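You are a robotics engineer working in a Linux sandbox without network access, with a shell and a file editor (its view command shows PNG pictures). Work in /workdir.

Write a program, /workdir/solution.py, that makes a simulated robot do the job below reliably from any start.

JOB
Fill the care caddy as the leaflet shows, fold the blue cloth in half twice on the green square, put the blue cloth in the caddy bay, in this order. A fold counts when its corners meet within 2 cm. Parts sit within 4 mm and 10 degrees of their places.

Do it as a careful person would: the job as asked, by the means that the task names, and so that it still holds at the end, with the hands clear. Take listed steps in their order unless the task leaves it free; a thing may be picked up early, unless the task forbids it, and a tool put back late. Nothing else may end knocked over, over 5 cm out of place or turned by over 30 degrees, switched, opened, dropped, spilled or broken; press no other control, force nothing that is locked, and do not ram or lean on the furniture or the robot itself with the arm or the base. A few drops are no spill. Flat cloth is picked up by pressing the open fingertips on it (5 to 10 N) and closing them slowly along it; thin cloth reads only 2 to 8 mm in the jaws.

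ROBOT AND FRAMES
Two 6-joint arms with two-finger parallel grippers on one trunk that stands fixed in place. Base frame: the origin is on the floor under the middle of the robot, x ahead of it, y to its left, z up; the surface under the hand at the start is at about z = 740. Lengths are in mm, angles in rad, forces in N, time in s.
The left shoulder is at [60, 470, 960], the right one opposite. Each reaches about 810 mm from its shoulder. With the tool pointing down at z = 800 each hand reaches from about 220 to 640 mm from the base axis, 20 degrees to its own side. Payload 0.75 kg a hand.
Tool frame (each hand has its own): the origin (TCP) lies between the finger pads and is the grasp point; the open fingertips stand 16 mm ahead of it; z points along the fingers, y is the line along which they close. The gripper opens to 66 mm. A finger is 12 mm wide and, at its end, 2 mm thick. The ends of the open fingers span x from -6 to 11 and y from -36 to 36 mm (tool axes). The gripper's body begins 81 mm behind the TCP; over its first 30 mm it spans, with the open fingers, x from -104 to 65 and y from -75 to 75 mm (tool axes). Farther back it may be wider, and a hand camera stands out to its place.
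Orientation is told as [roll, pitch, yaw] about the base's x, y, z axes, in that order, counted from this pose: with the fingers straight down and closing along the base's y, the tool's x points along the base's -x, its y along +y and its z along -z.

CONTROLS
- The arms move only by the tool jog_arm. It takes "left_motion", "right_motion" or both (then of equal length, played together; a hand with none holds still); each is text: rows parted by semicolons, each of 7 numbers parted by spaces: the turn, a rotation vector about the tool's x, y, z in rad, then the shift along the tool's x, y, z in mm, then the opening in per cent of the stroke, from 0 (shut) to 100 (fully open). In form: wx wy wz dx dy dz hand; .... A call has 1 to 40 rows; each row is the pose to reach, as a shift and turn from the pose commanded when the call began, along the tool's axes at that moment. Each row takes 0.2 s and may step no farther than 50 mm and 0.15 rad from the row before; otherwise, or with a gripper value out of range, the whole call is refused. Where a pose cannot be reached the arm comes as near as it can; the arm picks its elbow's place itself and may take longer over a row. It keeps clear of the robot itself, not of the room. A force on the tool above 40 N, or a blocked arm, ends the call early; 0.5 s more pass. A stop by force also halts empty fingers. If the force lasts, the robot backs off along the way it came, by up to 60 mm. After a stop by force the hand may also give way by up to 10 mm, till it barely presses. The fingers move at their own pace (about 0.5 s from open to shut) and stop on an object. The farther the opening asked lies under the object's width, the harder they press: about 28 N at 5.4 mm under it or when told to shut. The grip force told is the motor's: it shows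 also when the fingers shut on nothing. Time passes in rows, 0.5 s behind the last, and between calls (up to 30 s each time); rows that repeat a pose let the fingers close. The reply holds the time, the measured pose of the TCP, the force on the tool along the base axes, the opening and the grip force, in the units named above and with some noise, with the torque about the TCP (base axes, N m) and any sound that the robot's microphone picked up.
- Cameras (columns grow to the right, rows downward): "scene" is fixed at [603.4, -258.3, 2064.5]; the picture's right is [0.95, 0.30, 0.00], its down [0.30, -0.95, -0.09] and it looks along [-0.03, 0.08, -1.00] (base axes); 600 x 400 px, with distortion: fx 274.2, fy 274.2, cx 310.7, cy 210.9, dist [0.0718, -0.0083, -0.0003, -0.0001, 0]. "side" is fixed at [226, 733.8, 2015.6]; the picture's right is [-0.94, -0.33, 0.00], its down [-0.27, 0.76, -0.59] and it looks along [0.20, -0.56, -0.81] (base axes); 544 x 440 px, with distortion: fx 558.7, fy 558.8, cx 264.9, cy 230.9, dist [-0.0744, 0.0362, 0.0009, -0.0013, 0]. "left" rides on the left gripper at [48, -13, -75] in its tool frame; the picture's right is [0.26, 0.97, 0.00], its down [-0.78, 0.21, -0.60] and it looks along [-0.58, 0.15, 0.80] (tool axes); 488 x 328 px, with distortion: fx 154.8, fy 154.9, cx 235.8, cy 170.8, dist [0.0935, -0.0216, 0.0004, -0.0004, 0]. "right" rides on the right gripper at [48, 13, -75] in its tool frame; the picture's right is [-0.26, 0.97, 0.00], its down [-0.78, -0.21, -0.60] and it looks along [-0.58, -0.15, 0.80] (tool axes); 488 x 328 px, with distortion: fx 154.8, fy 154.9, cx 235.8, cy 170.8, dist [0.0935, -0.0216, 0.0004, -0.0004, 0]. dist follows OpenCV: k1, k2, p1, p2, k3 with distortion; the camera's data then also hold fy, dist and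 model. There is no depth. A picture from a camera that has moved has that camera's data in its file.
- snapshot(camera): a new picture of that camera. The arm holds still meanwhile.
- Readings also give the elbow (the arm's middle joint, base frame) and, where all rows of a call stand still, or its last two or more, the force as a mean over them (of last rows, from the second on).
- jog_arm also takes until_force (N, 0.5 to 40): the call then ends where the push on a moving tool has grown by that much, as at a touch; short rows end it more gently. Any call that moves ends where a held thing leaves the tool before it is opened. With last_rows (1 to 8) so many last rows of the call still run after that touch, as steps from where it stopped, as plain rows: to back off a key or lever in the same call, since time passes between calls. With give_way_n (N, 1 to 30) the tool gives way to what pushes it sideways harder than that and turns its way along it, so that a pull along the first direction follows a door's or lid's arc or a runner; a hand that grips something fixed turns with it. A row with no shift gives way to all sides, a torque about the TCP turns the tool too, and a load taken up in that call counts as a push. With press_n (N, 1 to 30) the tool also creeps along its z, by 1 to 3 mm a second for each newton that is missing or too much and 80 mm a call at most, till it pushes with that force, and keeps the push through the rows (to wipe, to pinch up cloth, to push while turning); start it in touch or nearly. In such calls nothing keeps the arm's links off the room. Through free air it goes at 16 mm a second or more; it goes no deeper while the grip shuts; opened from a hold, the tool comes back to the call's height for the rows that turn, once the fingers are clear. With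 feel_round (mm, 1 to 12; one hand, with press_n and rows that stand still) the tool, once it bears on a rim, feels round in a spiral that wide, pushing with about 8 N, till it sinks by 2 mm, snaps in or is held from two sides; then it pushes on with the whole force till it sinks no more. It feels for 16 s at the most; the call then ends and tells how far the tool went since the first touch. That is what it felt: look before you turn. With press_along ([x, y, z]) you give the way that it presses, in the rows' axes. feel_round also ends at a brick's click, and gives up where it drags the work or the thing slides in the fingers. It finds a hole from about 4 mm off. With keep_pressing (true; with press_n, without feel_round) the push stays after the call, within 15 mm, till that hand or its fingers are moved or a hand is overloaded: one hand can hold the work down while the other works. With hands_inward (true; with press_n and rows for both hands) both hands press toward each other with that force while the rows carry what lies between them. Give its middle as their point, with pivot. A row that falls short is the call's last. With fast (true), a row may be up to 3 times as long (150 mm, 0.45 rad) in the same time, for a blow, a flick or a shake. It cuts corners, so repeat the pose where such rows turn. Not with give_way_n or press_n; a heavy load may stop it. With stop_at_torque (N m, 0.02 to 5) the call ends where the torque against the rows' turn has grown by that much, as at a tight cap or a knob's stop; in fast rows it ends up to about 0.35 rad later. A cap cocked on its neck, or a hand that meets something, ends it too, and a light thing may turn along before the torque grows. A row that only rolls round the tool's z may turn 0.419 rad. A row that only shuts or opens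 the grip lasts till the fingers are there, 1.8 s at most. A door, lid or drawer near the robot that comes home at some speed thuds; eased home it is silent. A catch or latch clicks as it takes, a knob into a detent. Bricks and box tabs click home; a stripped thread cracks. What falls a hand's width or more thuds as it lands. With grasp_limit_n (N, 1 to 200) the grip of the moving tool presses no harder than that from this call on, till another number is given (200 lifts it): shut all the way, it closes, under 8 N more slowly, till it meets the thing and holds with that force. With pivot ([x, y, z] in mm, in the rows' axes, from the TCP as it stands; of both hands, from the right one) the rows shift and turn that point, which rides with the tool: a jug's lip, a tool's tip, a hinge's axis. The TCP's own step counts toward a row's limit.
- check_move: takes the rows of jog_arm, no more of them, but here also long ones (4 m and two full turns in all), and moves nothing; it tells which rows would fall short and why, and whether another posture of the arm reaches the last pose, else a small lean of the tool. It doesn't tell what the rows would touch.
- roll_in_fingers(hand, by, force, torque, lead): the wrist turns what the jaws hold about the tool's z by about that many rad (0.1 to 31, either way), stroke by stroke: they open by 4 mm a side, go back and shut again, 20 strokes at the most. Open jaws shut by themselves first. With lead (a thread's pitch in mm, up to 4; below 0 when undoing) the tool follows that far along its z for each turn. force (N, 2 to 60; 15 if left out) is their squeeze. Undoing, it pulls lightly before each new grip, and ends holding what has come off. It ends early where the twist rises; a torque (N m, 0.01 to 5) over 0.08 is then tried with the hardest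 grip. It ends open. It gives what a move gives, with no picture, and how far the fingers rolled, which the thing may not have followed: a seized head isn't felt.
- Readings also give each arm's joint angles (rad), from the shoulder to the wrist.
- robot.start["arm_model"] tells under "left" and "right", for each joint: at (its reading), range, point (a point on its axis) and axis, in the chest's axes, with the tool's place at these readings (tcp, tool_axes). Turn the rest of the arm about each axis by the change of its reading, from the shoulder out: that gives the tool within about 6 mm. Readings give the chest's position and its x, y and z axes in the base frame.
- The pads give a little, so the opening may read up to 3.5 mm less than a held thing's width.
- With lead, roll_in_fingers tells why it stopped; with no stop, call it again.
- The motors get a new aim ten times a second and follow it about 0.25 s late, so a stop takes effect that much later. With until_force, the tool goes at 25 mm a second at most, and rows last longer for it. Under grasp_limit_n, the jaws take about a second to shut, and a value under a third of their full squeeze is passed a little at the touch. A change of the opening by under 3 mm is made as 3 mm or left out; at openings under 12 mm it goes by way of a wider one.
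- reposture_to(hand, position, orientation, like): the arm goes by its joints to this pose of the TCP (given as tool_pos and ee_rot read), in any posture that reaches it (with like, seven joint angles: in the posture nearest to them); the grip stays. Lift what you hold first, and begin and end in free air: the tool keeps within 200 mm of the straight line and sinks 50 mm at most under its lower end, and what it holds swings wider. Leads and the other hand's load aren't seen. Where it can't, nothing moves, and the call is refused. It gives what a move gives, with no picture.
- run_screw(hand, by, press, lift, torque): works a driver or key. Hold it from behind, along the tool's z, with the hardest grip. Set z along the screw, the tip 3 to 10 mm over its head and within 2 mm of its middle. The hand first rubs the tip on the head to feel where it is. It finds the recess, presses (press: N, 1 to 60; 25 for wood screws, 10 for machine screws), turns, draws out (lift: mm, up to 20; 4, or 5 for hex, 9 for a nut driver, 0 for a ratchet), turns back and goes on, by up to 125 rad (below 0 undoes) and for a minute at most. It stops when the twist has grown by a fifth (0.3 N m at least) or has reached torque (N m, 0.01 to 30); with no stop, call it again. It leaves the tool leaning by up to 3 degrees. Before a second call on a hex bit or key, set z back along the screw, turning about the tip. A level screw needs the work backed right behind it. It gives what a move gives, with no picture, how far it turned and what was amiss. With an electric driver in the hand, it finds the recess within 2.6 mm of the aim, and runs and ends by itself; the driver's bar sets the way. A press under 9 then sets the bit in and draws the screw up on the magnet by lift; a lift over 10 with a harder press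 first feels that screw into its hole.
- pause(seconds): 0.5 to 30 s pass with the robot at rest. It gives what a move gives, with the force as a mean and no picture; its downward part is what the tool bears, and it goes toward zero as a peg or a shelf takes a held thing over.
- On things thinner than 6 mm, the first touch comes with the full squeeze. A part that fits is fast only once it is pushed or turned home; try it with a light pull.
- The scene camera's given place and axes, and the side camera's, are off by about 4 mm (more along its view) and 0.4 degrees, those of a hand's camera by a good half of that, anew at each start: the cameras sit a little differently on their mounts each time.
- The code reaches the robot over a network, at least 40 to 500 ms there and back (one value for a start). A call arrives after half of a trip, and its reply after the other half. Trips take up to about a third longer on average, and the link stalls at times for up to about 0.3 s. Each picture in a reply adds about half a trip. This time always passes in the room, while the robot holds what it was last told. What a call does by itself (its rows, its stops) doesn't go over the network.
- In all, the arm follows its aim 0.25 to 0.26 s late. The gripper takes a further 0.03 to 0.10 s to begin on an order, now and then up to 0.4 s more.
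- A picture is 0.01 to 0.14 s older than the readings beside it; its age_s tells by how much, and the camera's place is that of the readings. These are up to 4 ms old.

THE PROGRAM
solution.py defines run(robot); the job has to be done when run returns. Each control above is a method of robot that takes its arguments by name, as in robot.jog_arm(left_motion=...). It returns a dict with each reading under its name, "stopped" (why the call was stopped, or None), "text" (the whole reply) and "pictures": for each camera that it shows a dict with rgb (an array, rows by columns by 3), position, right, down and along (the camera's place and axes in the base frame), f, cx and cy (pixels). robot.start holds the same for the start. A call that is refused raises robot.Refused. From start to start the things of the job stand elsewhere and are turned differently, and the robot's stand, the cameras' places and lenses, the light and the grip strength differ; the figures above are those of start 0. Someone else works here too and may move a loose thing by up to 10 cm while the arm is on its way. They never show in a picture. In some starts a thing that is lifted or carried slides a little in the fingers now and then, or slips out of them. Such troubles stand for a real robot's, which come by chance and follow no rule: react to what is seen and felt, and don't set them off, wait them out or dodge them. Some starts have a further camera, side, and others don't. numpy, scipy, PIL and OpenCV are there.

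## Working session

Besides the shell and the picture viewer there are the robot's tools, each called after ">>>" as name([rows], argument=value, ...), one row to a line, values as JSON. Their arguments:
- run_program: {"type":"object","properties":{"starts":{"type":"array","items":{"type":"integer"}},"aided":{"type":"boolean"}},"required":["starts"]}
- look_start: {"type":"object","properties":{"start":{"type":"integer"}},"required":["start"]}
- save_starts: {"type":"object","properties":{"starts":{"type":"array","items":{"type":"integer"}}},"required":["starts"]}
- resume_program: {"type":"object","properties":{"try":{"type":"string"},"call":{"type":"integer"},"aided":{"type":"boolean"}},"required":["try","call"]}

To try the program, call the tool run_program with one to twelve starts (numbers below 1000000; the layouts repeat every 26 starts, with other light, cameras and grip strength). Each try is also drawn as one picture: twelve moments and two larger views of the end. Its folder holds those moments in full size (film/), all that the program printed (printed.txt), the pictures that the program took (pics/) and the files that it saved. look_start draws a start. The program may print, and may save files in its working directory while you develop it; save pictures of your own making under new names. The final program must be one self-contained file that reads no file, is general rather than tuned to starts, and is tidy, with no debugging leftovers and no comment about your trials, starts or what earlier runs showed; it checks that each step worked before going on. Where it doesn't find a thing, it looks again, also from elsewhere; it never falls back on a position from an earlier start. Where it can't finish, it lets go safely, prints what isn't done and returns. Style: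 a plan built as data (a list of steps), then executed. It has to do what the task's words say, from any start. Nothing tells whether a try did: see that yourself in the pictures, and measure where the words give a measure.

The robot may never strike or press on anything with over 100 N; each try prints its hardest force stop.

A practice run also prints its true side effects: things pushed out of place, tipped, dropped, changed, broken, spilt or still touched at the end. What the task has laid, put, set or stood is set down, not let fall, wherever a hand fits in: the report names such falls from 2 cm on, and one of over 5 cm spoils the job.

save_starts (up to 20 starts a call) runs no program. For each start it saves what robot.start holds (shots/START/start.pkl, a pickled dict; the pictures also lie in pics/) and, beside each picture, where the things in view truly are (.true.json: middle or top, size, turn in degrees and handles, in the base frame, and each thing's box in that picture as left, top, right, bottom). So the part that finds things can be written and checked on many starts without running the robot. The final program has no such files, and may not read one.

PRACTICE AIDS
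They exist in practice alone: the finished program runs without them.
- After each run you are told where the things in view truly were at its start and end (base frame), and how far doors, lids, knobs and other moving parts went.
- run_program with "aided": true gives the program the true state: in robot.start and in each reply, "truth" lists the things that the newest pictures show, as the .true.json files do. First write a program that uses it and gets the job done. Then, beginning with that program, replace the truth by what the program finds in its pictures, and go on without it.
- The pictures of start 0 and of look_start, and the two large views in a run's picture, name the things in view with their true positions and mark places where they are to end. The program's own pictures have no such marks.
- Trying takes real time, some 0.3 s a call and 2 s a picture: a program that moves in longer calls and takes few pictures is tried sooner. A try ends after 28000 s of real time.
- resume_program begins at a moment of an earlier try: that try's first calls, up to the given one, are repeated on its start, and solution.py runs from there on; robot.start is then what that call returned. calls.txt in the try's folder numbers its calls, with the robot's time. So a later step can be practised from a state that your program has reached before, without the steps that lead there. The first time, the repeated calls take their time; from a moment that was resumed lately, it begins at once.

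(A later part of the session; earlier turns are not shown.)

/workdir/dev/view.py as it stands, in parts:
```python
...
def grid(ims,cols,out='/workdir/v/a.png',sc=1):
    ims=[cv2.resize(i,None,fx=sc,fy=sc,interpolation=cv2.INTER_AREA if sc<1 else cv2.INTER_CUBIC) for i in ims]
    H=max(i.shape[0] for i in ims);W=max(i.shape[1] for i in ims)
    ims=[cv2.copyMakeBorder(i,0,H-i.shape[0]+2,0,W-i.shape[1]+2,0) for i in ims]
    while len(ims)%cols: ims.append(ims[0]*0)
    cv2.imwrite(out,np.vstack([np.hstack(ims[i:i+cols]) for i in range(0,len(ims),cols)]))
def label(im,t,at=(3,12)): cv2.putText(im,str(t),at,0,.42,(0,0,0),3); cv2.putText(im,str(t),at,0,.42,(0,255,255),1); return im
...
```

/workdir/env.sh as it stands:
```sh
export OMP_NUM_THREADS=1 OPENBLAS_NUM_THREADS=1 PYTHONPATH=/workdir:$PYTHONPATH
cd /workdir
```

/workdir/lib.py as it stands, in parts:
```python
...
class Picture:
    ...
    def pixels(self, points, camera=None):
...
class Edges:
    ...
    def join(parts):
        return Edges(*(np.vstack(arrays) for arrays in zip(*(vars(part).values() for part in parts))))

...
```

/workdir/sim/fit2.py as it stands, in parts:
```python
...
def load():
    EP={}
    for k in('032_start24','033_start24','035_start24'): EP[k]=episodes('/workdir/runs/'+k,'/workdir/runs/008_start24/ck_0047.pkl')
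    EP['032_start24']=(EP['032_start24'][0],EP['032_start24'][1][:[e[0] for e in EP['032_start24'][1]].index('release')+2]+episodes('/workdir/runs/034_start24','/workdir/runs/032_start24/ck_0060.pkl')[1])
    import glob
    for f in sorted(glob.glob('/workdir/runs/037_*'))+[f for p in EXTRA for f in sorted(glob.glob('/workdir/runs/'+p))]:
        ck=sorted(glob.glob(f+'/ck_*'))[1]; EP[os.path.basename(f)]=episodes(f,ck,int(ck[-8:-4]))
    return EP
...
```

```bash
cd /workdir; cat dev/clothlib.py; cat exp/cloth16.py; cat dev/recal.py
```

```text
from dev.view import *
import pickle
class Lab:
    def __init__(s,robot,ck=None):
        s.robot=robot; s.shots=[]
        if ck:
            s.L,s.R,s.cal,s.off=robot.restore(ck)
            s.L.robot=s.R.robot=robot; s.off=(s.cal.square[:3,3]-robot.truth['green square']['top'])*[1,1,0]
        else:
            s.L,s.R=Arm(robot,'left'),Arm(robot,'right'); s.cal=calibrate(robot,s.L,s.R)
            s.off=(s.cal.caddy[:3,3]-robot.truth['care caddy']['centre'])*[1,1,0]
            s.ck('calibrated')
        sq=s.cal.square[:3,3]; s.centre=np.array([max(sq[0]-140,440),min(sq[1]+135,-470),TABLE])
    def ck(s,name=''): s.robot.checkpoint((s.L,s.R,s.cal,s.off),name)
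    def corners(s,tag,look=True,at=None,quiet=False):
        R=s.R
        if look:
            at=s.centre if at is None else at
            R.opening=66; R.swing(tool_pose([at[0]-30,at[1],1060],0,-5)); p=R.look()
        else: s.robot.snapshot(camera='scene')
        t=s.robot.truth['blue cloth']; c=np.array(t['own_corners'])+s.off
        quiet or print(tag,(c-s.centre).round().astype(int).tolist(),'top',t['top_z'],'open',t.get('lies_open'))
        if look:
            xr,yr=(at[0]-190,at[0]+190),(at[1]-190,at[1]+190); im=top(p,xr,yr,1.3)
            for k,q in enumerate(c): cv2.circle(im,top_px(q,xr,yr,1.3),3,(0,0,255),1); label(im,k,tuple(np.add(top_px(q,xr,yr,1.3),5).tolist()))
            s.shots.append((tag,p,im,c))
        return c
    def snap(s,tag):
        p=s.R.look(); s.shots.append((tag,p,cv2.resize(bgr(p)[:,70:400],(293,293),interpolation=cv2.INTER_AREA),np.array(s.robot.truth['blue cloth']['own_corners'])+s.off))
    def best(s,p,closing):
        return min([tool_pose(p,closing-90+k,0) for k in(0,180)],key=lambda T:abs(s.R.joints_for(T)[5]))
    def touch(s,p,closing,opening,force=7):
        R=s.R; T=s.best([p[0],p[1],TABLE+FINGERTIP+9],closing)
        R.opening=opening; R.swing(shifted(T,[0,0,50])); R.line(T,80); R.settle(T,3,.3,tries=3)
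        z0=R.tool[2,3]; R.set_opening(opening,12,press_n=force)
        s.info='z %.1f %.1f tilt %.1f'%(z0,R.tool[2,3],np.degrees(R.tool[2,1]))
        return T
    def pinch(s,p,closing,opening=36,force=7,rows=10):
        R=s.R; T=s.touch(p,closing,opening,force); R.set_opening(0,rows,press_n=force)
        print('  pinch',s.info,'w',R.width,'xy',R.tool[:2,3]-T[:2,3]); return T
    def release(s,opening=25):
        R=s.R; print('  release at',R.tool[:3,3]-s.centre,'w',R.width); R.set_opening(opening,3); R.lift(810,80)
    def slide(s,p,q,closing,opening,turn_by=0,force=5,speed=60):
        R=s.R; T=s.touch(p,closing,opening,force); S=R.tool
        G=pose([q[0],q[1],S[2,3]],turn([0,0,np.radians(turn_by)])@T[:3,:3])
        R.line(G,speed,press_n=force); print('  slide',s.info,'miss',R.tool[:3,3]-G[:3,3],R.force); R.lift(810,80)
    def carry(s,q,height=1.0,end=8,turn_by=0,lean=0):
        R=s.R; S=R.tool; d=(q-S[:3,3])*[1,1,0]; span=norm(d); ax=np.cross(unit(d),UP)
        def way(u):
            h=height*span/2*(1-abs(2*u-1)**1.4)+end*min(1,4*u)
            return pose(S[:3,3]+d*u+UP*h,turn(ax*np.radians(lean)*u)@turn([0,0,np.radians(turn_by)*u])@S[:3,:3])
        R.trace(way,80)
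    def now(s):
        s.robot.snapshot(camera='right'); return np.array(s.robot.truth['blue cloth']['own_corners'])+s.off
    def show(s,c): return (c-s.centre).round().astype(int).tolist()
    def carry_steps(s,q,height,end=8,n=4,lean=0,power=1.4):
        R=s.R; S=R.tool; d=(q-S[:3,3])*[1,1,0]; ax=np.cross(unit(d),UP)
        def way(u): return pose(S[:3,3]+d*u+UP*(height*(1-abs(2*u-1)**power)+end*min(1,4*u)),turn(ax*np.radians(lean)*u)@S[:3,:3])
        for k in range(n):
            R.trace(lambda u:way((k+u)/n),70); s.snap(f'carry {k}'); print('   ',(R.tool[:3,3]-s.centre).round(),R.width,s.show(s.shots[-1][3]))
    def inward(s,p,corner,r=45):
        g=table_grid((-r,r),(-r,r),2,0).reshape(-1,3); g=g[np.hypot(g[:,0],g[:,1])<r]; uv=p.pixels(g+corner*[1,1,0]+[0,0,TABLE+2])
        b=(signal_of(p.sample(p.rgb,uv),'blue')>.12)&p.shows(uv)
        return unit(g[b].mean(0))
    TIP=np.array([2,0,16.])
    def tip_pose(s,p,heading,lean=0,flip=None):
        Ts=[tool_pose((0,0,0),heading,lean,sp) for sp in(0,180)]; Ts=[shifted(T,p-apply(T,s.TIP)) for T in Ts]
        return Ts[flip] if flip is not None else min(Ts,key=lambda T:abs(s.R.joints_for(T)[5]))
    def tip(s): return apply(s.R.tool,s.TIP)
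    def press(s,opening,rows,force): s.R.set_opening(opening,rows,press_n=force,press_along=[round(float(v),4) for v in -s.R.tool[2,:3]])
    def pinch2(s,p,heading,lean=0,opening=36,force=7,flip=None):
        """closing axis is across the heading"""
        R=s.R; T=s.tip_pose(np.r_[p[:2],TABLE+9+7*np.sin(np.radians(abs(lean)))],heading,lean,flip)
        R.opening=opening; R.swing(shifted(T,[0,0,45])); R.line(T,80); R.settle(T,2.5,.3,s.TIP,tries=3); z0=s.tip()[2]
        s.press(opening,12,force); a=s.tip(); tilt=np.degrees(R.tool[2,1]); s.press(0,10,force)
        print('  pinch slack %.0f z %.1f %.1f tilt %.1f w %.1f'%(R.slack(T),z0,a[2],tilt,R.width),(a-p)[:2],(s.tip()-p)[:2]); return R.width>.8
    def sweep(s,pts,G,speed=70):
        """tip through the points, turning evenly to the axes of G"""
        R=s.R; S=R.tool; pts=np.array([s.tip(),*pts]); t=np.cumsum([0,*np.linalg.norm(np.diff(pts,axis=0),axis=1)]); t/=t[-1]
        def way(u):
            T=blend(S,G,u); return shifted(T,np.array([np.interp(u,t,x) for x in pts.T])-apply(T,s.TIP))
        R.trace(way,speed)
    def save(s):
        grid([label(im,t) for t,p,im,c in s.shots],s.cols if hasattr(s,'cols') else 5,'shots.png'); pickle.dump(s.shots,open('shots.pkl','wb'))
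    def onto_square(s):
        c=s.corners('start',False)
        for k in range(2):
            order=np.argsort(c[:,1]); edge=c[order[:2]].mean(0); mid=c.mean(0); inward=unit((mid-edge)*[1,1,0])
            p=edge+40*inward; q=s.centre+[0,-100,0]
            if k and norm((p-q)[:2])<15 and abs(bearing(inward)-90)<12: break
            s.slide(p,q,bearing(inward)+90,60,90-bearing(inward)); c=s.corners('slid')
        return c
def variant(first):
    import os
    return int(os.path.basename(os.getcwd())[:3])-first
def run_lab(f,ck=None):
    def run(robot):
        lab=Lab(robot,ck)
        try: f(lab)
        finally: lab.save()
    return run
def enh(im):
    l=cv2.cvtColor(im,cv2.COLOR_BGR2LAB).astype(np.float32); b=(im[...,0].astype(int)-im[...,1])>20
    if b.sum()>100:
        m=np.median(l[...,0][b]); l[...,0]=np.where(b,(l[...,0]-m)*4+140,l[...,0])
    return cv2.cvtColor(l.clip(0,255).astype(np.uint8),cv2.COLOR_LAB2BGR)
def _save(s): grid([label(enh(im),t) for t,p,im,c in s.shots],getattr(s,'cols',5),'shots.png'); pickle.dump(s.shots,open('shots.pkl','wb'))
Lab.save=_save
def flat(v): return unit(np.asarray(v,float)*[1,1,0])
def flip_over(s,p,in0,q,out1,W=46,height=110,low=8,sweep=60,tag='',via=None,lean=0,look=False):
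    """pinch at p (closing along in0); material point p ends at q, in0 turned to out1"""
    R=s.R; tb=(bearing(out1)-bearing(in0)+180)%360-180
    best=min((0,1),key=lambda f:max(abs(R.joints_for(s.tip_pose(p,bearing(in0)+90,0,f))[5]),abs(R.joints_for(s.tip_pose(p,bearing(in0)+90,0,f))[5]+0*tb),abs(R.joints_for(s.tip_pose(q,bearing(out1)+90,0,f))[5])))
    if not s.pinch2(p,bearing(in0)+90,0,W,flip=best): s.release(W); return False
    if look: s.snap(tag+' pinched')
    e=np.r_[(q-out1*W/2)[:2],TABLE+low]; G=s.tip_pose(e,bearing(out1)+90,0,best)
    a=s.tip(); mid=(a+e)/2 if via is None else via
    s.sweep([np.r_[mid[:2],TABLE+height],e+UP*4],shifted(G,UP*4)); R.settle(G,2,2,s.TIP,tries=2)
    s.snap(tag+' carried'); print('  carried w %.1f'%R.width,(s.tip()-e),s.show(s.shots[-1][3]))
    S=R.tool; S=shifted(S,UP*(e[2]-s.tip()[2])); n=8
    path=[R.joints_for(shifted(S,out1*sweep*(k+1)/n)) for k in range(n)]; lead=R.aim()-R.joints
    R.jog([j+lead for j in path],np.minimum(np.arange(1,n+1)*2*sweep/n,45)); print('  swept',s.tip()-e)
    R.lift(810,80); return True
def observer(s):
    L=s.L; eye=np.array([380,-130,930.]); best=None
    for tilt in(50,60,70,80):
        for y in(-230,-200,-170,-140,-100):
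            T=tool_pose([330,y,900],-72,tilt,0)
            if L.slack(T)>0 and (best is None): best=T
    L.opening=66; L.swing(tool_pose([330,100,950],-50,30)); L.swing(best); s.obs=True; print('observer',best[:3,3])
def watch(s,tag):
    p=s.L.look(); u,v=p.pixels(s.centre+[0,0,20]).round().astype(int); im=cv2.getRectSubPix(bgr(p),(170,130),(float(u),float(v)))
    c=np.array(s.robot.truth['blue cloth']['own_corners'])+s.off; im=cv2.resize(im,None,fx=2.25,fy=2.25,interpolation=cv2.INTER_CUBIC)
    s.shots.append((tag,p,im,c)); print('  ',tag,'tip',(s.tip()-s.centre).round(),'w',s.R.width,s.show(c)); return c
def stroke(s,a,b,h,opening=0,across=False,speed=70,first=None):
    R=s.R; d=flat(b-a); T=s.tip_pose(np.r_[a[:2],TABLE+h],bearing(d)+(0 if across else 90)); R.opening=opening
    R.swing(shifted(T,UP*45)); R.line(shifted(T,UP*((first or h)-h+2)-d*4),90); z0=s.tip()[2]-TABLE
    G=shifted(T,(b-a)*[1,1,0]); R.line(G,speed); z1=s.tip()[2]-TABLE; R.lift(805,120); c=s.now(); print('  stroke h %.0f: %.1f %.1f'%(h,z0,z1),s.show(c)); return c
def midfold(s,W=42,inset=24,apex=120,end=12,lean=40):
    R=s.R
    for t in range(3):
        c=s.now(); M=(c[3]+c[0])/2; F=(c[1]+c[2])/2; d=flat(F-M)
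        f=min((0,1),key=lambda f:abs(R.joints_for(s.tip_pose(M,bearing(d)+90,0,f))[5]))
        if s.pinch2(M+inset*d,bearing(d)+90,0,W,flip=f): break
        s.release(W)
    a=s.tip(); c=s.now(); F=(c[1]+c[2])/2; e=np.r_[(F-d*(inset+W/2))[:2],TABLE+end]
    G=shifted(pose(axes=turn(np.cross(UP,d)*np.radians(lean)))@s.tip_pose(np.zeros(3),bearing(d)+90,0,f),e)
    s.sweep([np.r_[((a+e)/2)[:2],TABLE+apex],e],G); R.set_opening(30,1); R.lift(820,100)
def leaned(s,p,closing,d,lean,f):
    return shifted(pose(axes=turn(np.cross(UP,d)*np.radians(lean)))@s.tip_pose(np.zeros(3),closing+90,0,f),p)
def pinch3(s,T,W,force=7,rows=10):
    R=s.R; R.opening=W; R.swing(shifted(T,[0,0,45])); R.line(T,80); R.settle(T,2.5,.3,s.TIP,tries=3); p=apply(T,s.TIP)
    s.press(W,10,force); a=s.tip(); s.press(0,rows,force); s.info='w %.1f drift %s'%(R.width,(s.tip()-p)[:2].round()); return R.width>.8
def tipped(s,p,d,lean,f):
    """closing along d, the back of the tool leaning towards d"""
    return leaned(s,p,bearing(d),d,lean,f)
def pinch4(s,T,W,inward,shift,force=7,rows=10):
    """the hand goes inward by shift while closing"""
    R=s.R; R.opening=W; R.swing(shifted(T,[0,0,45])); R.line(T,80); R.settle(T,2.5,.3,s.TIP,tries=3); p=apply(T,s.TIP)
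    s.press(W,10,force); a=s.tip(); S=R.command; t=np.arange(1,rows+1)/rows
    R.jog([R.backward(shifted(S,inward*shift*min(1,u+.1)*1.1)) for u in t],W*(1-t),press_n=force,press_along=[0,0,1])
    s.info='w %.1f drift %s moved %s'%(R.width,(a-p)[:2].round(),(s.tip()-a)[:2].round()); return R.width>.8
def corner_over(s,c,inw,goal,out,W=46,inset=35,shift=23,apex=110,lean=40,short=48,h=17,via=(0,0,0),tag='',snap=True,speed=80,opening=40,sharp=.0):
    R=s.R; p=np.r_[(c+inset*inw)[:2],TABLE+9]; e=np.r_[(goal-short*out)[:2],TABLE+h]
    f=min((0,1),key=lambda f:-min(R.slack(tipped(s,p,inw,0,f)),R.slack(tipped(s,e,out,lean,f)),20)+max(abs(R.joints_for(tipped(s,p,inw,0,f))[5]),abs(R.joints_for(tipped(s,e,out,lean,f))[5])))
    ok=pinch4(s,tipped(s,p,inw,0,f),W,inw,shift); G=tipped(s,e,out,lean,f); print(tag,s.info,'slack %.0f'%R.slack(G))
    if not ok: s.release(W); return False
    a=s.tip(); S=R.tool
    def way(u):
        th=np.pi*u; q=a+(e-a)*((1-sharp)*(1-np.cos(th))/2+sharp*u)+np.sin(th)*(UP*(apex-h/2)+via); T=blend(S,G,u); return shifted(T,q-apply(T,s.TIP))
    R.trace(way,speed); R.settle(G,2,3,s.TIP,tries=2)
    if snap: s.snap(tag+' held'); print('   held',(s.tip()-e).round(),s.show(s.shots[-1][3]))
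    R.set_opening(opening,1); R.line(shifted(R.tool,-60*R.tool[:3,2]),80); return True
def gaps(c,pairs=((3,0),(2,1))): return 'GAPS '+' '.join(str((c[a]-c[b]).round()) for a,b in pairs)
def corner_over(s,c,inw,goal,out,inner=34,outer=-10,sh=1,apex=110,lean=20,short=28,h=14,via=(0,0,0),tag='',snap=True,speed=80,opening=30,sharp=.0,force=7,watchn=0):
    R=s.R; W=inner-outer; p=np.r_[(c+(outer+W/2)*inw)[:2],TABLE+9]; e=np.r_[(goal-short*out)[:2],TABLE+h]
    def path(a,S,f):
        G0=tipped(s,e,out,0,f)
        def way(u):
            th=np.pi*u; q=a+(e-a)*((1-sharp)*(1-np.cos(th))/2+sharp*u)+np.sin(th)*(UP*(apex-h/2)+via); T=blend(S,G0,min(1,u/.85))
            T=pose(axes=turn(np.cross(UP,out)*np.radians(lean)*np.clip(2.5*u-1.5,0,1)))@T
            return shifted(T,q-apply(T,s.TIP))
        return way
    def worst(f):
        way=path(p,tipped(s,p,inw,0,f),f); J=np.array([R.joints_for(way(u)) for u in np.linspace(0,1,21)])
        return min(min(R.slack(way(u)) for u in np.linspace(0,1,21)),30)-abs(J[:,5]).max()-1000*(abs(np.diff(J,axis=0)).max()>1.5)
    f=max((0,1),key=worst); T=tipped(s,p,inw,0,f)
    for t in range(2):
        R.opening=W; R.swing(shifted(T,[0,0,35])); R.line(T,90); R.settle(T,2.5,.4,s.TIP,tries=3); s.press(W,8,force); S=R.command; t=np.arange(1,11)/10
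        R.jog([R.backward(shifted(S,inw*sh*W/2*min(1,u+.1)*1.15)) for u in t],W*(1-t),press_n=force,press_along=[0,0,1]); print(tag,'w',R.width,'slack %.0f'%worst(f))
        if R.width>.8: break
        s.release(W); return False
    way=path(s.tip(),R.tool,f)
    if watchn:
        for k in range(watchn): R.trace(lambda u:way((k+u)/watchn),speed); watch(s,f'{tag}{k}')
    else: R.trace(way,speed)
    R.settle(way(1),2,3,s.TIP,tries=2)
    if snap: s.snap(tag+' held'); print('   held w',R.width,(s.tip()-e).round(),s.show(s.shots[-1][3]))
    R.set_opening(opening,1); R.line(shifted(R.tool,-60*R.tool[:3,2]),80); return True
def near(a,b): return b+(a-b+180)%360-180
def frame_of(C,D):
    """origin, towards the crease (given by the sign), towards D"""
    return (C+D)/2*[1,1,0]+[0,0,TABLE],flat(D-C)
def world(o,x,y,w,ref):
    sg=np.sign(np.cross(x,y)[2]); return np.r_[(o+w[0]*x+w[1]*y)[:2],TABLE+w[2],near(bearing(x)+sg*w[3],ref),w[4]]
def polyline(s,ws,f):
    ws=np.array(ws); t=np.cumsum([0]+[max(norm(b[:3]-a[:3]),norm(b[3:]-a[3:])*1.5,1) for a,b in zip(ws,ws[1:])]); t/=t[-1]
    def way(u):
        w=np.array([np.interp(u,t,v) for v in ws.T]); return tipped(s,w[:3],level(w[3]),w[4],f)
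    return way
def choose_flip(s,ws):
    R=s.R
    def worst(f):
        way=polyline(s,ws,f); T=[way(u) for u in np.linspace(0,1,41)]; J=np.array([R.joints_for(t) for t in T])
        return min(min(map(R.slack,T)),30)-abs(J[:,5]).max()-1000*(abs(np.diff(J,axis=0)).max()>1.2)
    f=max((0,1),key=worst); return f,worst(f)
def take_corner(s,c,inw,f,inner=34,outer=-10,sh=1,force=7,z=9,tilt=2):
    R=s.R; W=inner-outer; T=tipped(s,np.r_[(c+(outer+W/2)*inw)[:2],TABLE+z],inw,-tilt,f)
    R.opening=W; R.swing(shifted(T,[0,0,35])); R.line(T,90); R.settle(T,2.5,.4,s.TIP,tries=3); s.press(W,8,force); S=R.command; t=np.arange(1,11)/10
    R.jog([R.backward(shifted(S,inw*sh*W/2*min(1,u+.1)*1.15)) for u in t],W*(1-t),press_n=force,press_along=[0,0,1]); return R.width>.8
def let_go(s,opening=30): R=s.R; R.set_opening(opening,1); R.line(shifted(R.tool,-60*R.tool[:3,2]),80)
def fold_one(s,A,D,C,W,speed=85,tag='',steps=False,inner=34):
    R=s.R; c=s.now(); o,y=frame_of(c[C],c[D]); x=np.cross(y,UP); x*=np.sign(x@(c[A]-o)); inw=flat(c[C]-c[A])
    ws=[np.r_[c[A]+inner*inw,bearing(inw),0]]
    for w in W: ws.append(world(o,x,y,w,ws[-1][3]))
    f,sl=choose_flip(s,ws); ok=take_corner(s,c[A],inw,f,inner); print(tag,'w',R.width,'slack %.0f'%sl)
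    if not ok: return s.release(40)
    ws[0][:3]=s.tip(); rel=lambda c:np.round([(c-o)@x,(c-o)@y,c[:,2]-TABLE]).T.astype(int).tolist()
    for part in([ws[k:k+2] for k in range(len(ws)-2)] if steps else [ws[:-1]]):
        R.trace(polyline(s,part,f),speed); s.snap(tag); c=s.shots[-1][3]; print('   ',rel(c))
    o2,y2=frame_of(c[C],c[D]); x2=np.cross(y2,UP); x2*=np.sign(x2@x)
    way=polyline(s,[ws[-2],world(o2,x2,y2,W[-1],ws[-2][3])],f); R.trace(way,speed); R.settle(way(1),2,3,s.TIP,tries=2); s.snap(tag); print('   held',rel(s.shots[-1][3]),'tip z %.0f'%(s.tip()[2]-TABLE))
    let_go(s); c=s.corners(tag+' done'); print('   end',rel(c)); return c

def carry(s,c0,inw,frame,W,tag,speed=85,inner=34,tilt=2,outer=-10,track=None,snap=False):
    R=s.R; o,x,y=frame; ws=[np.r_[c0+inner*inw,bearing(inw),-tilt]]
    for w in W: ws.append(world(o,x,y,w,ws[-1][3]))
    rel=lambda c:np.round([(c-o)@x,(c-o)@y,c[:,2]-TABLE]).T.astype(int)[s.order].tolist()
    f,sl=choose_flip(s,ws); ok=take_corner(s,c0,inw,f,inner,outer,tilt=tilt,z=8+tilt); w0=R.width
    if not ok: print(tag,'EMPTY',w0); s.release(40); return None
    ws[0][:3]=s.tip(); R.trace(polyline(s,ws[:-1],f),speed)
    if snap: s.snap(tag)
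    c=s.now(); print(tag,'w',w0,R.width,'slack %.0f'%sl,'high',rel(c)); o2,x2,y2=track(c)
    way=polyline(s,[ws[-2],world(o2,x2,y2,W[-1],ws[-2][3])],f); R.trace(way,speed); R.settle(way(1),2,3,s.TIP,tries=2)
    c=s.now(); print('   tip',np.round([(s.tip()-o)@x,(s.tip()-o)@y,s.tip()[2]-TABLE]).astype(int),'held',rel(c))
    let_go(s); c=s.corners(tag+' done',quiet=True); print('   end',rel(c),'top',s.robot.truth['blue cloth']['top_z']-TABLE); return c
def name_corners(s):
    c=s.now(); far=np.argsort(-c[:,0]); A,B=sorted(far[:2],key=lambda k:-c[k,1]); D,C=sorted(far[2:],key=lambda k:-c[k,1]); s.order=[A,D,B,C]; return c
def first_fold(s,W,**kw):
    for t in range(2):
        c=name_corners(s); A,D,B,C=s.order
        def fr(c): o,y=frame_of(c[C],c[D]); return o,np.cross(y,UP),y
        c=carry(s,c[A],flat(c[C]-c[A]),fr(c),W,'one',track=fr,**kw)
        if c is not None: print('   GAP1 %.0f %.0f'%(norm((c[A]-c[D])[:2]),norm((c[B]-c[C])[:2]))); return c
def second_fold(s,W,**kw):
    A,D,B,C=s.order
    for t in range(2):
        c=s.now(); u=flat(c[D]-c[C]); v=np.cross(u,UP); inw=unit(v-u); fr=lambda c:((c[B]+c[C])/2*[1,1,0]+[0,0,TABLE],u,v)
        c=carry(s,(c[A]+c[D])/2,inw,fr(c),W,'two',track=fr,**{'inner':37,'outer':-16,'tilt':4,**kw})
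        if c is not None: print('   GAP2 %.0f'%np.linalg.norm(c[:,None,:2]-c[None,:,:2],axis=2).max()); return c
from dev.clothlib import *
W1=[[140,5,87,205,0],[56,-22,101,205,-22],[6,30,86,151,-18],[18,128,16,115,25]]
W2=[[175,90,90,148,-8],[105,100,70,172,-12],[46,75,52,212,-8],[22,24,19,220,15]]
def main(s):
    s.cols=2; s.onto_square(); s.ck('flat')
    first_fold(s,W1); s.ck('one'); second_fold(s,W2); s.ck('two')
run=run_lab(main)
from dev.view import *
import pickle,sys,time
np.set_printoptions(linewidth=200,suppress=True,precision=1)
def recal(run,n=40):
    st,log=pickle.load(open(f'/workdir/runs/{run}/log.pkl','rb'))
    class Rb: start=st
    A={n:Arm(Rb,n) for n in('left','right')}
    pics=[Picture(d,A.get(n)) for n,d in st['pictures'].items()]
    sc,f=max(map(find_caddy,pics),key=lambda r:r[0]); cal=Calibration(tuple(A.values()),f[0],find_square(pics)); k=0
    for name,kw,r in log:
        if name=='snapshot':
            c=kw['camera']
            if c in A and k<17: cal.add(Picture(r['pictures'][c],A[c])); k+=1
        else:
            for a in A.values(): a.take_readings(r)
    cal.balance(); t=time.time(); sh=cal.refine()
    print(run,len(cal.rings),[round(v,2) for v in sh.values()],'%.1fs'%(time.time()-t),*[(np.degrees(a.errors[:6]),a.errors[6:12]) for a in A.values()])
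    return cal
if __name__=='__main__':
    for r in sys.argv[1:]: recal(r)
```

```bash
cd /workdir; ls runs | tail -60; ls shots/4 shots/4/pics; python -c "
import json
for t in json.load(open('shots/4/pics/000_scene.true.json')) if True else []: print(t)
" | cut -c1-400
```

```text
003_start0
004_start0
004_start1
004_start2
004_start6
005_start1
006_start16
006_start2
006_start7
007_start17
007_start18
007_start24
008_start17
008_start18
008_start24
009_start24
010_start24
011_start24
012_start24
013_start24
014_start24
015_start24
016_start24
017_start24
018_start24
019_start24
020_start24
021_start24
022_start24
023_start24
024_start24
025_start24
026_start24
027_start24
028_start24
029_start24
030_start24
031_start24
032_start24
033_start24
034_start24
035_start24
036_start24
037_start1
037_start18
037_start19
037_start5
038_start1
shots/4:
pics
start.pkl

shots/4/pics:
000_left.json
000_left.png
000_left.true.json
000_right.json
000_right.png
000_right.true.json
000_scene.json
000_scene.png
000_scene.true.json
000_side.json
000_side.png
000_side.true.json
time_s
things
```

```bash
cd /workdir; python -c "
import json
for t in json.load(open('shots/4/pics/000_scene.true.json'))['things']: print(t)
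" | cut -c1-500; python - <<'E'
import json
for s in range(26):
    T={}
    for c in('scene','side','left','right'):
        try:
            for t in json.load(open(f'shots/{s}/pics/000_{c}.true.json'))['things']: T[t['name']]=t
        except FileNotFoundError: pass
    print(s,' '.join(f"{n.replace(' ','_')[:10]}({t['centre'][0]:.0f},{t['centre'][1]:.0f})" for n,t in T.items() if 'centre' in t and n not in('leaflet',) and 'bin' not in n and 'towel' not in n))
E
```

```text
{'name': 'grease tub', 'centre': [367.0, 28.0, 764.0], 'size': [44.0, 44.0, 48.0], 'yaw': -104.0, 'tilt': 0, 'foot_top_z': [740.0, 788.0], 'box': [240, 272, 258, 289]}
{'name': 'oil bottle', 'centre': [392.0, -140.0, 786.0], 'size': [32.0, 32.0, 90.0], 'yaw': 179.0, 'tilt': 2, 'foot_top_z': [741.0, 832.0], 'box': [301, 253, 312, 268]}
{'name': 'red nozzle brush', 'centre': [344.0, -177.0, 793.0], 'size': [20.0, 20.0, 107.0], 'yaw': -105.0, 'tilt': 0, 'foot_top_z': [740.0, 847.0], 'box': [319, 266, 327, 280]}
{'name': 'yellow nozzle brush', 'centre': [366.0, -239.0, 750.0], 'size': [20.0, 20.0, 107.0], 'yaw': -28.0, 'tilt': 93, 'foot_top_z': [732.0, 767.0], 'box': [323, 255, 360, 273]}
{'name': 'purple nozzle brush', 'centre': [425.0, -86.0, 793.0], 'size': [20.0, 20.0, 107.0], 'yaw': -86.0, 'tilt': 0, 'foot_top_z': [740.0, 847.0], 'box': [282, 245, 290, 258]}
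{'name': 'grease tub lid', 'centre': [307.0, 176.0, 746.0], 'size': [48.0, 48.0, 13.0], 'yaw': 113.0, 'tilt': 0, 'foot_top_z': [740.0, 753.0], 'box': [189, 303, 208, 322]}
{'name': 'oil bottle cap', 'centre': [300.0, -16.0, 749.0], 'size': [18.0, 18.0, 25.0], 'yaw': 131.0, 'tilt': 90, 'foot_top_z': [740.0, 758.0], 'box': [263, 298, 274, 307]}
{'name': 'blue cloth', 'centre': [523.0, -220.0, 741.0], 'corners': [[343.0, -123.0, 741.0], [422.0, -391.0, 741.0], [694.0, -316.0, 741.0], [613.0, -47.0, 743.0]], 'top_z': 743.0, 'own_corners': [[343.0, -123.0, 741.0], [422.0, -391.0, 741.0], [694.0, -316.0, 741.0], [613.0, -47.0, 743.0]], 'lies_open': 1.0, 'box': [264, 159, 376, 280]}
{'name': 'green square', 'top': [577.0, -565.0, 740.0], 'size': [600.0, 600.0], 'yaw': 90.0}
{'name': 'caddy bay', 'top': [512.0, 50.0, 744.0], 'size': [180.0, 180.0], 'yaw': 90.0}
{'name': 'care caddy', 'centre': [512.0, 105.0, 750.0], 'size': [300.0, 190.0, 20.0], 'yaw': -90.0, 'tilt': 0, 'foot_top_z': [740.0, 760.0], 'box': [161, 197, 273, 271]}
0 grease_tub(353,278) oil_bottle(391,-51) red_nozzle(297,-61) yellow_noz(362,-158) purple_noz(375,31) grease_tub(324,187) oil_bottle(316,-163) blue_cloth(496,-157) care_caddy(512,155)
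1 grease_tub(318,280) oil_bottle(314,113) red_nozzle(277,-146) yellow_noz(325,-76) purple_noz(327,33) grease_tub(275,195) oil_bottle(294,-17) blue_cloth(452,-188) care_caddy(462,155)
2 grease_tub(373,237) oil_bottle(304,66) red_nozzle(290,-78) yellow_noz(313,-134) purple_noz(417,-84) grease_tub(318,147) oil_bottle(352,51) blue_cloth(545,-183) care_caddy(512,105)
3 grease_tub(311,142) oil_bottle(391,-232) red_nozzle(348,-130) yellow_noz(337,-313) purple_noz(382,-90) grease_tub(307,19) blue_cloth(551,-256) care_caddy(512,5)
4 grease_tub(367,28) oil_bottle(392,-140) red_nozzle(344,-177) yellow_noz(366,-239) purple_noz(425,-86) grease_tub(307,176) oil_bottle(300,-16) blue_cloth(523,-220) care_caddy(512,105)
5 grease_tub(310,216) oil_bottle(394,-87) red_nozzle(308,-87) yellow_noz(391,-194) purple_noz(361,33) grease_tub(294,75) oil_bottle(338,-228) blue_cloth(576,-182) care_caddy(512,105)
6 grease_tub(408,188) oil_bottle(362,-4) red_nozzle(419,-105) yellow_noz(472,-296) purple_noz(435,-13) grease_tub(394,106) oil_bottle(393,-175) blue_cloth(567,-298) care_caddy(562,55)
7 grease_tub(356,228) oil_bottle(407,60) red_nozzle(392,-102) yellow_noz(427,-226) purple_noz(388,-36) grease_tub(385,130) oil_bottle(409,-152) blue_cloth(618,-195) care_caddy(562,105)
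8 grease_tub(379,282) oil_bottle(372,-158) red_nozzle(346,0) yellow_noz(412,-78) purple_noz(459,-55) grease_tub(375,120) oil_bottle(383,200) blue_cloth(621,-150) care_caddy(562,155)
9 grease_tub(312,259) oil_bottle(269,112) red_nozzle(304,-50) yellow_noz(265,-113) purple_noz(351,-39) grease_tub(274,177) blue_cloth(510,-174) care_caddy(462,155)
10 grease_tub(362,130) oil_bottle(348,-52) red_nozzle(386,-117) yellow_noz(408,-353) purple_noz(385,-251) grease_tub(342,35) oil_bottle(329,-261) blue_cloth(495,-314) care_caddy(512,5)
11 grease_tub(301,229) oil_bottle(307,70) red_nozzle(299,-140) yellow_noz(387,-105) purple_noz(330,19) grease_tub(352,128) oil_bottle(418,-185) blue_cloth(542,-143) care_caddy(512,105) caddy_leaf(791,-69)
12 grease_tub(298,169) oil_bottle(391,-270) red_nozzle(343,-78) yellow_noz(323,-185) purple_noz(387,-172) grease_tub(355,-19) oil_bottle(380,77) blue_cloth(563,-228) care_caddy(512,55)
13 grease_tub(316,212) oil_bottle(301,34) red_nozzle(331,-121) yellow_noz(334,-197) purple_noz(381,-122) grease_tub(337,100) oil_bottle(377,-175) blue_cloth(534,-192) care_caddy(512,105)
14 grease_tub(378,234) oil_bottle(323,-193) red_nozzle(394,-155) yellow_noz(437,-97) purple_noz(316,-11) grease_tub(351,139) oil_bottle(289,151) blue_cloth(511,-194) care_caddy(512,105)
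15 grease_tub(308,221) oil_bottle(321,30) red_nozzle(379,-96) yellow_noz(351,-141) purple_noz(431,-86) grease_tub(320,109) oil_bottle(337,-55) blue_cloth(512,-206) care_caddy(512,105)
16 grease_tub(307,170) oil_bottle(326,60) red_nozzle(300,-132) yellow_noz(315,-161) purple_noz(373,-90) grease_tub(373,167) oil_bottle(386,-11) blue_cloth(500,-215) care_caddy(512,105)
17 grease_tub(304,247) oil_bottle(340,52) red_nozzle(304,-119) yellow_noz(351,-175) purple_noz(365,-14) grease_tub(341,133) oil_bottle(418,-79) blue_cloth(518,-222) care_caddy(512,105)
18 grease_tub(316,222) oil_bottle(379,-41) red_nozzle(286,-123) yellow_noz(343,-230) purple_noz(282,-62) grease_tub(363,36) oil_bottle(374,186) blue_cloth(495,-223) care_caddy(512,105)
19 grease_tub(412,183) oil_bottle(428,-117) red_nozzle(384,-166) yellow_noz(333,-296) purple_noz(458,-160) grease_tub(377,-13) oil_bottle(388,-297) blue_cloth(571,-283) care_caddy(562,55)
20 grease_tub(313,228) oil_bottle(331,-190) red_nozzle(359,-27) yellow_noz(277,-168) purple_noz(403,-114) grease_tub(310,83) oil_bottle(341,146) blue_cloth(468,-206) care_caddy(512,105)
21 grease_tub(366,170) oil_bottle(353,29) red_nozzle(350,-202) yellow_noz(278,-132) purple_noz(436,-83) grease_tub(305,95) oil_bottle(321,-127) blue_cloth(544,-233) care_caddy(512,105)
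22 grease_tub(336,130) oil_bottle(392,-167) red_nozzle(312,-181) yellow_noz(423,-288) purple_noz(391,-46) grease_tub(315,24) oil_bottle(420,-123) blue_cloth(571,-254) care_caddy(512,55)
23 grease_tub(335,225) oil_bottle(392,-108) red_nozzle(380,-3) yellow_noz(305,-132) purple_noz(327,-44) grease_tub(314,82) oil_bottle(380,76) blue_cloth(489,-204) care_caddy(512,105)
24 grease_tub(373,199) oil_bottle(365,24) red_nozzle(331,-69) yellow_noz(345,-159) purple_noz(284,-88) grease_tub(318,100) oil_bottle(329,-208) blue_cloth(506,-219) care_caddy(512,105) caddy_leaf(747,32)
25 grease_tub(328,246) oil_bottle(310,-186) red_nozzle(297,-56) yellow_noz(370,-108) purple_noz(376,-60) grease_tub(364,62) oil_bottle(436,-77) blue_cloth(492,-232) care_caddy(512,105) caddy_leaf(776,-67)
```

```bash
cd /workdir; . env.sh; cat exp/model.py | head -40; python - <<'E'
from dev.view import *
import pickle
m=pickle.load(open('model16.pkl','rb'))
print(type(m),len(m),[type(x) for x in (m if isinstance(m,(list,tuple)) else m.values())][:5])
E
```

```text
def run(robot):
    L,R=Arm(robot,'left'),Arm(robot,'right')
    cal=calibrate(robot,L,R); th=robot.truth
    print(len(cal.rings),'caddy',cal.caddy[:3,3]-th['care caddy']['centre'],bearing(cal.caddy[:3,0]),'sq',cal.square[:3,3]-th['green square']['top'],bearing(cal.square[:3,0]))
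    for a in(L,R): print(a.name,np.degrees(a.errors[:6]),a.errors[6:12],np.degrees(a.errors[12:]))
    out={'cal':cal,'open':[],'grip':[],'parts':[]}
    # settle test and fingers at several openings
    L.swing(tool_pose([400,330,TRAVEL],0))
    for k,(p,h,t) in enumerate([([500,200,850],-30,10),([500,200,800],-30,10),([560,220,850],0,30),([560,220,795],0,30),([460,270,850],-30,0),([460,270,800],-30,0)]):
        T=tool_pose(np.array(p)+(cal.caddy[:3,3]-[512,155,0])*[1,1,0],h,t); L.line(T,80); e=[L.tool[:3,3]-T[:3,3]]
        for i in range(5): L.settle(T,0,0,1); e.append(L.tool[:3,3]-T[:3,3])
        print(*np.round(e,1))
    rise(L); park(L)
    R.swing(tool_pose([500,-520,850],0,-25))
    for w in(66,50,33,16,0): R.set_opening(w,3); out['open'].append(R.look())
    R.set_opening(66)
    R.swing(tool_pose([400,-50,930],45,0)); rt=R.tool
    for hd,tl,d in((-60,40,240),(-45,70,240),(-100,45,220),(-20,45,220)):
        T=tool_pose(rt[:3,3]+[0,0,30]-d*level(hd)*.8,hd,tl-25)
        print('slack',L.slack(T)); L.swing(T); out['grip'].append((L.look(),R.tool))
    park(L)
    for sp in(90,180):
        R.swing(tool_pose([400,-50,930],45,0,sp-20*(sp>100))); L.swing(tool_pose([300,130,960],-60,20)); out['grip'].append((L.look(),R.tool)); park(L)
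    park(R)
    for n in('grease tub','grease tub lid','oil bottle','oil bottle cap','red nozzle brush','yellow nozzle brush','purple nozzle brush'):
        c=np.array(th[n]['centre']); A=L if c[1]>0 else R; park(R if A is L else L)
        for T in viewpoints(A,c,4,heights=(880,),farthest=300): A.swing(T); out['parts'].append((n,A.look()))
    out['truth']=th
    pickle.dump(out,open('out.pkl','wb'))
<class 'dict'> 5 [<class 'lib.Calibration'>, <class 'list'>, <class 'list'>, <class 'list'>, <class 'dict'>]
```

```bash
cd /workdir; . env.sh; python - <<'E'
from dev.view import *
import pickle
m=pickle.load(open('model16.pkl','rb'))
ims=[]
for n,p in m['parts'][::2]:
    c=np.array(m['truth'][n]['centre']); u,v=p.pixels(c)
    ims.append(label(cv2.resize(cv2.getRectSubPix(bgr(p),(120,120),(float(u),float(v))),None,fx=2,fy=2,interpolation=cv2.INTER_CUBIC),n))
ims.append(cv2.resize(bgr(m['open'][0]),(240,161)));ims.append(cv2.resize(bgr(m['open'][-1]),(240,161)))
grid(ims,6)
E
```

```text
(no output)
```

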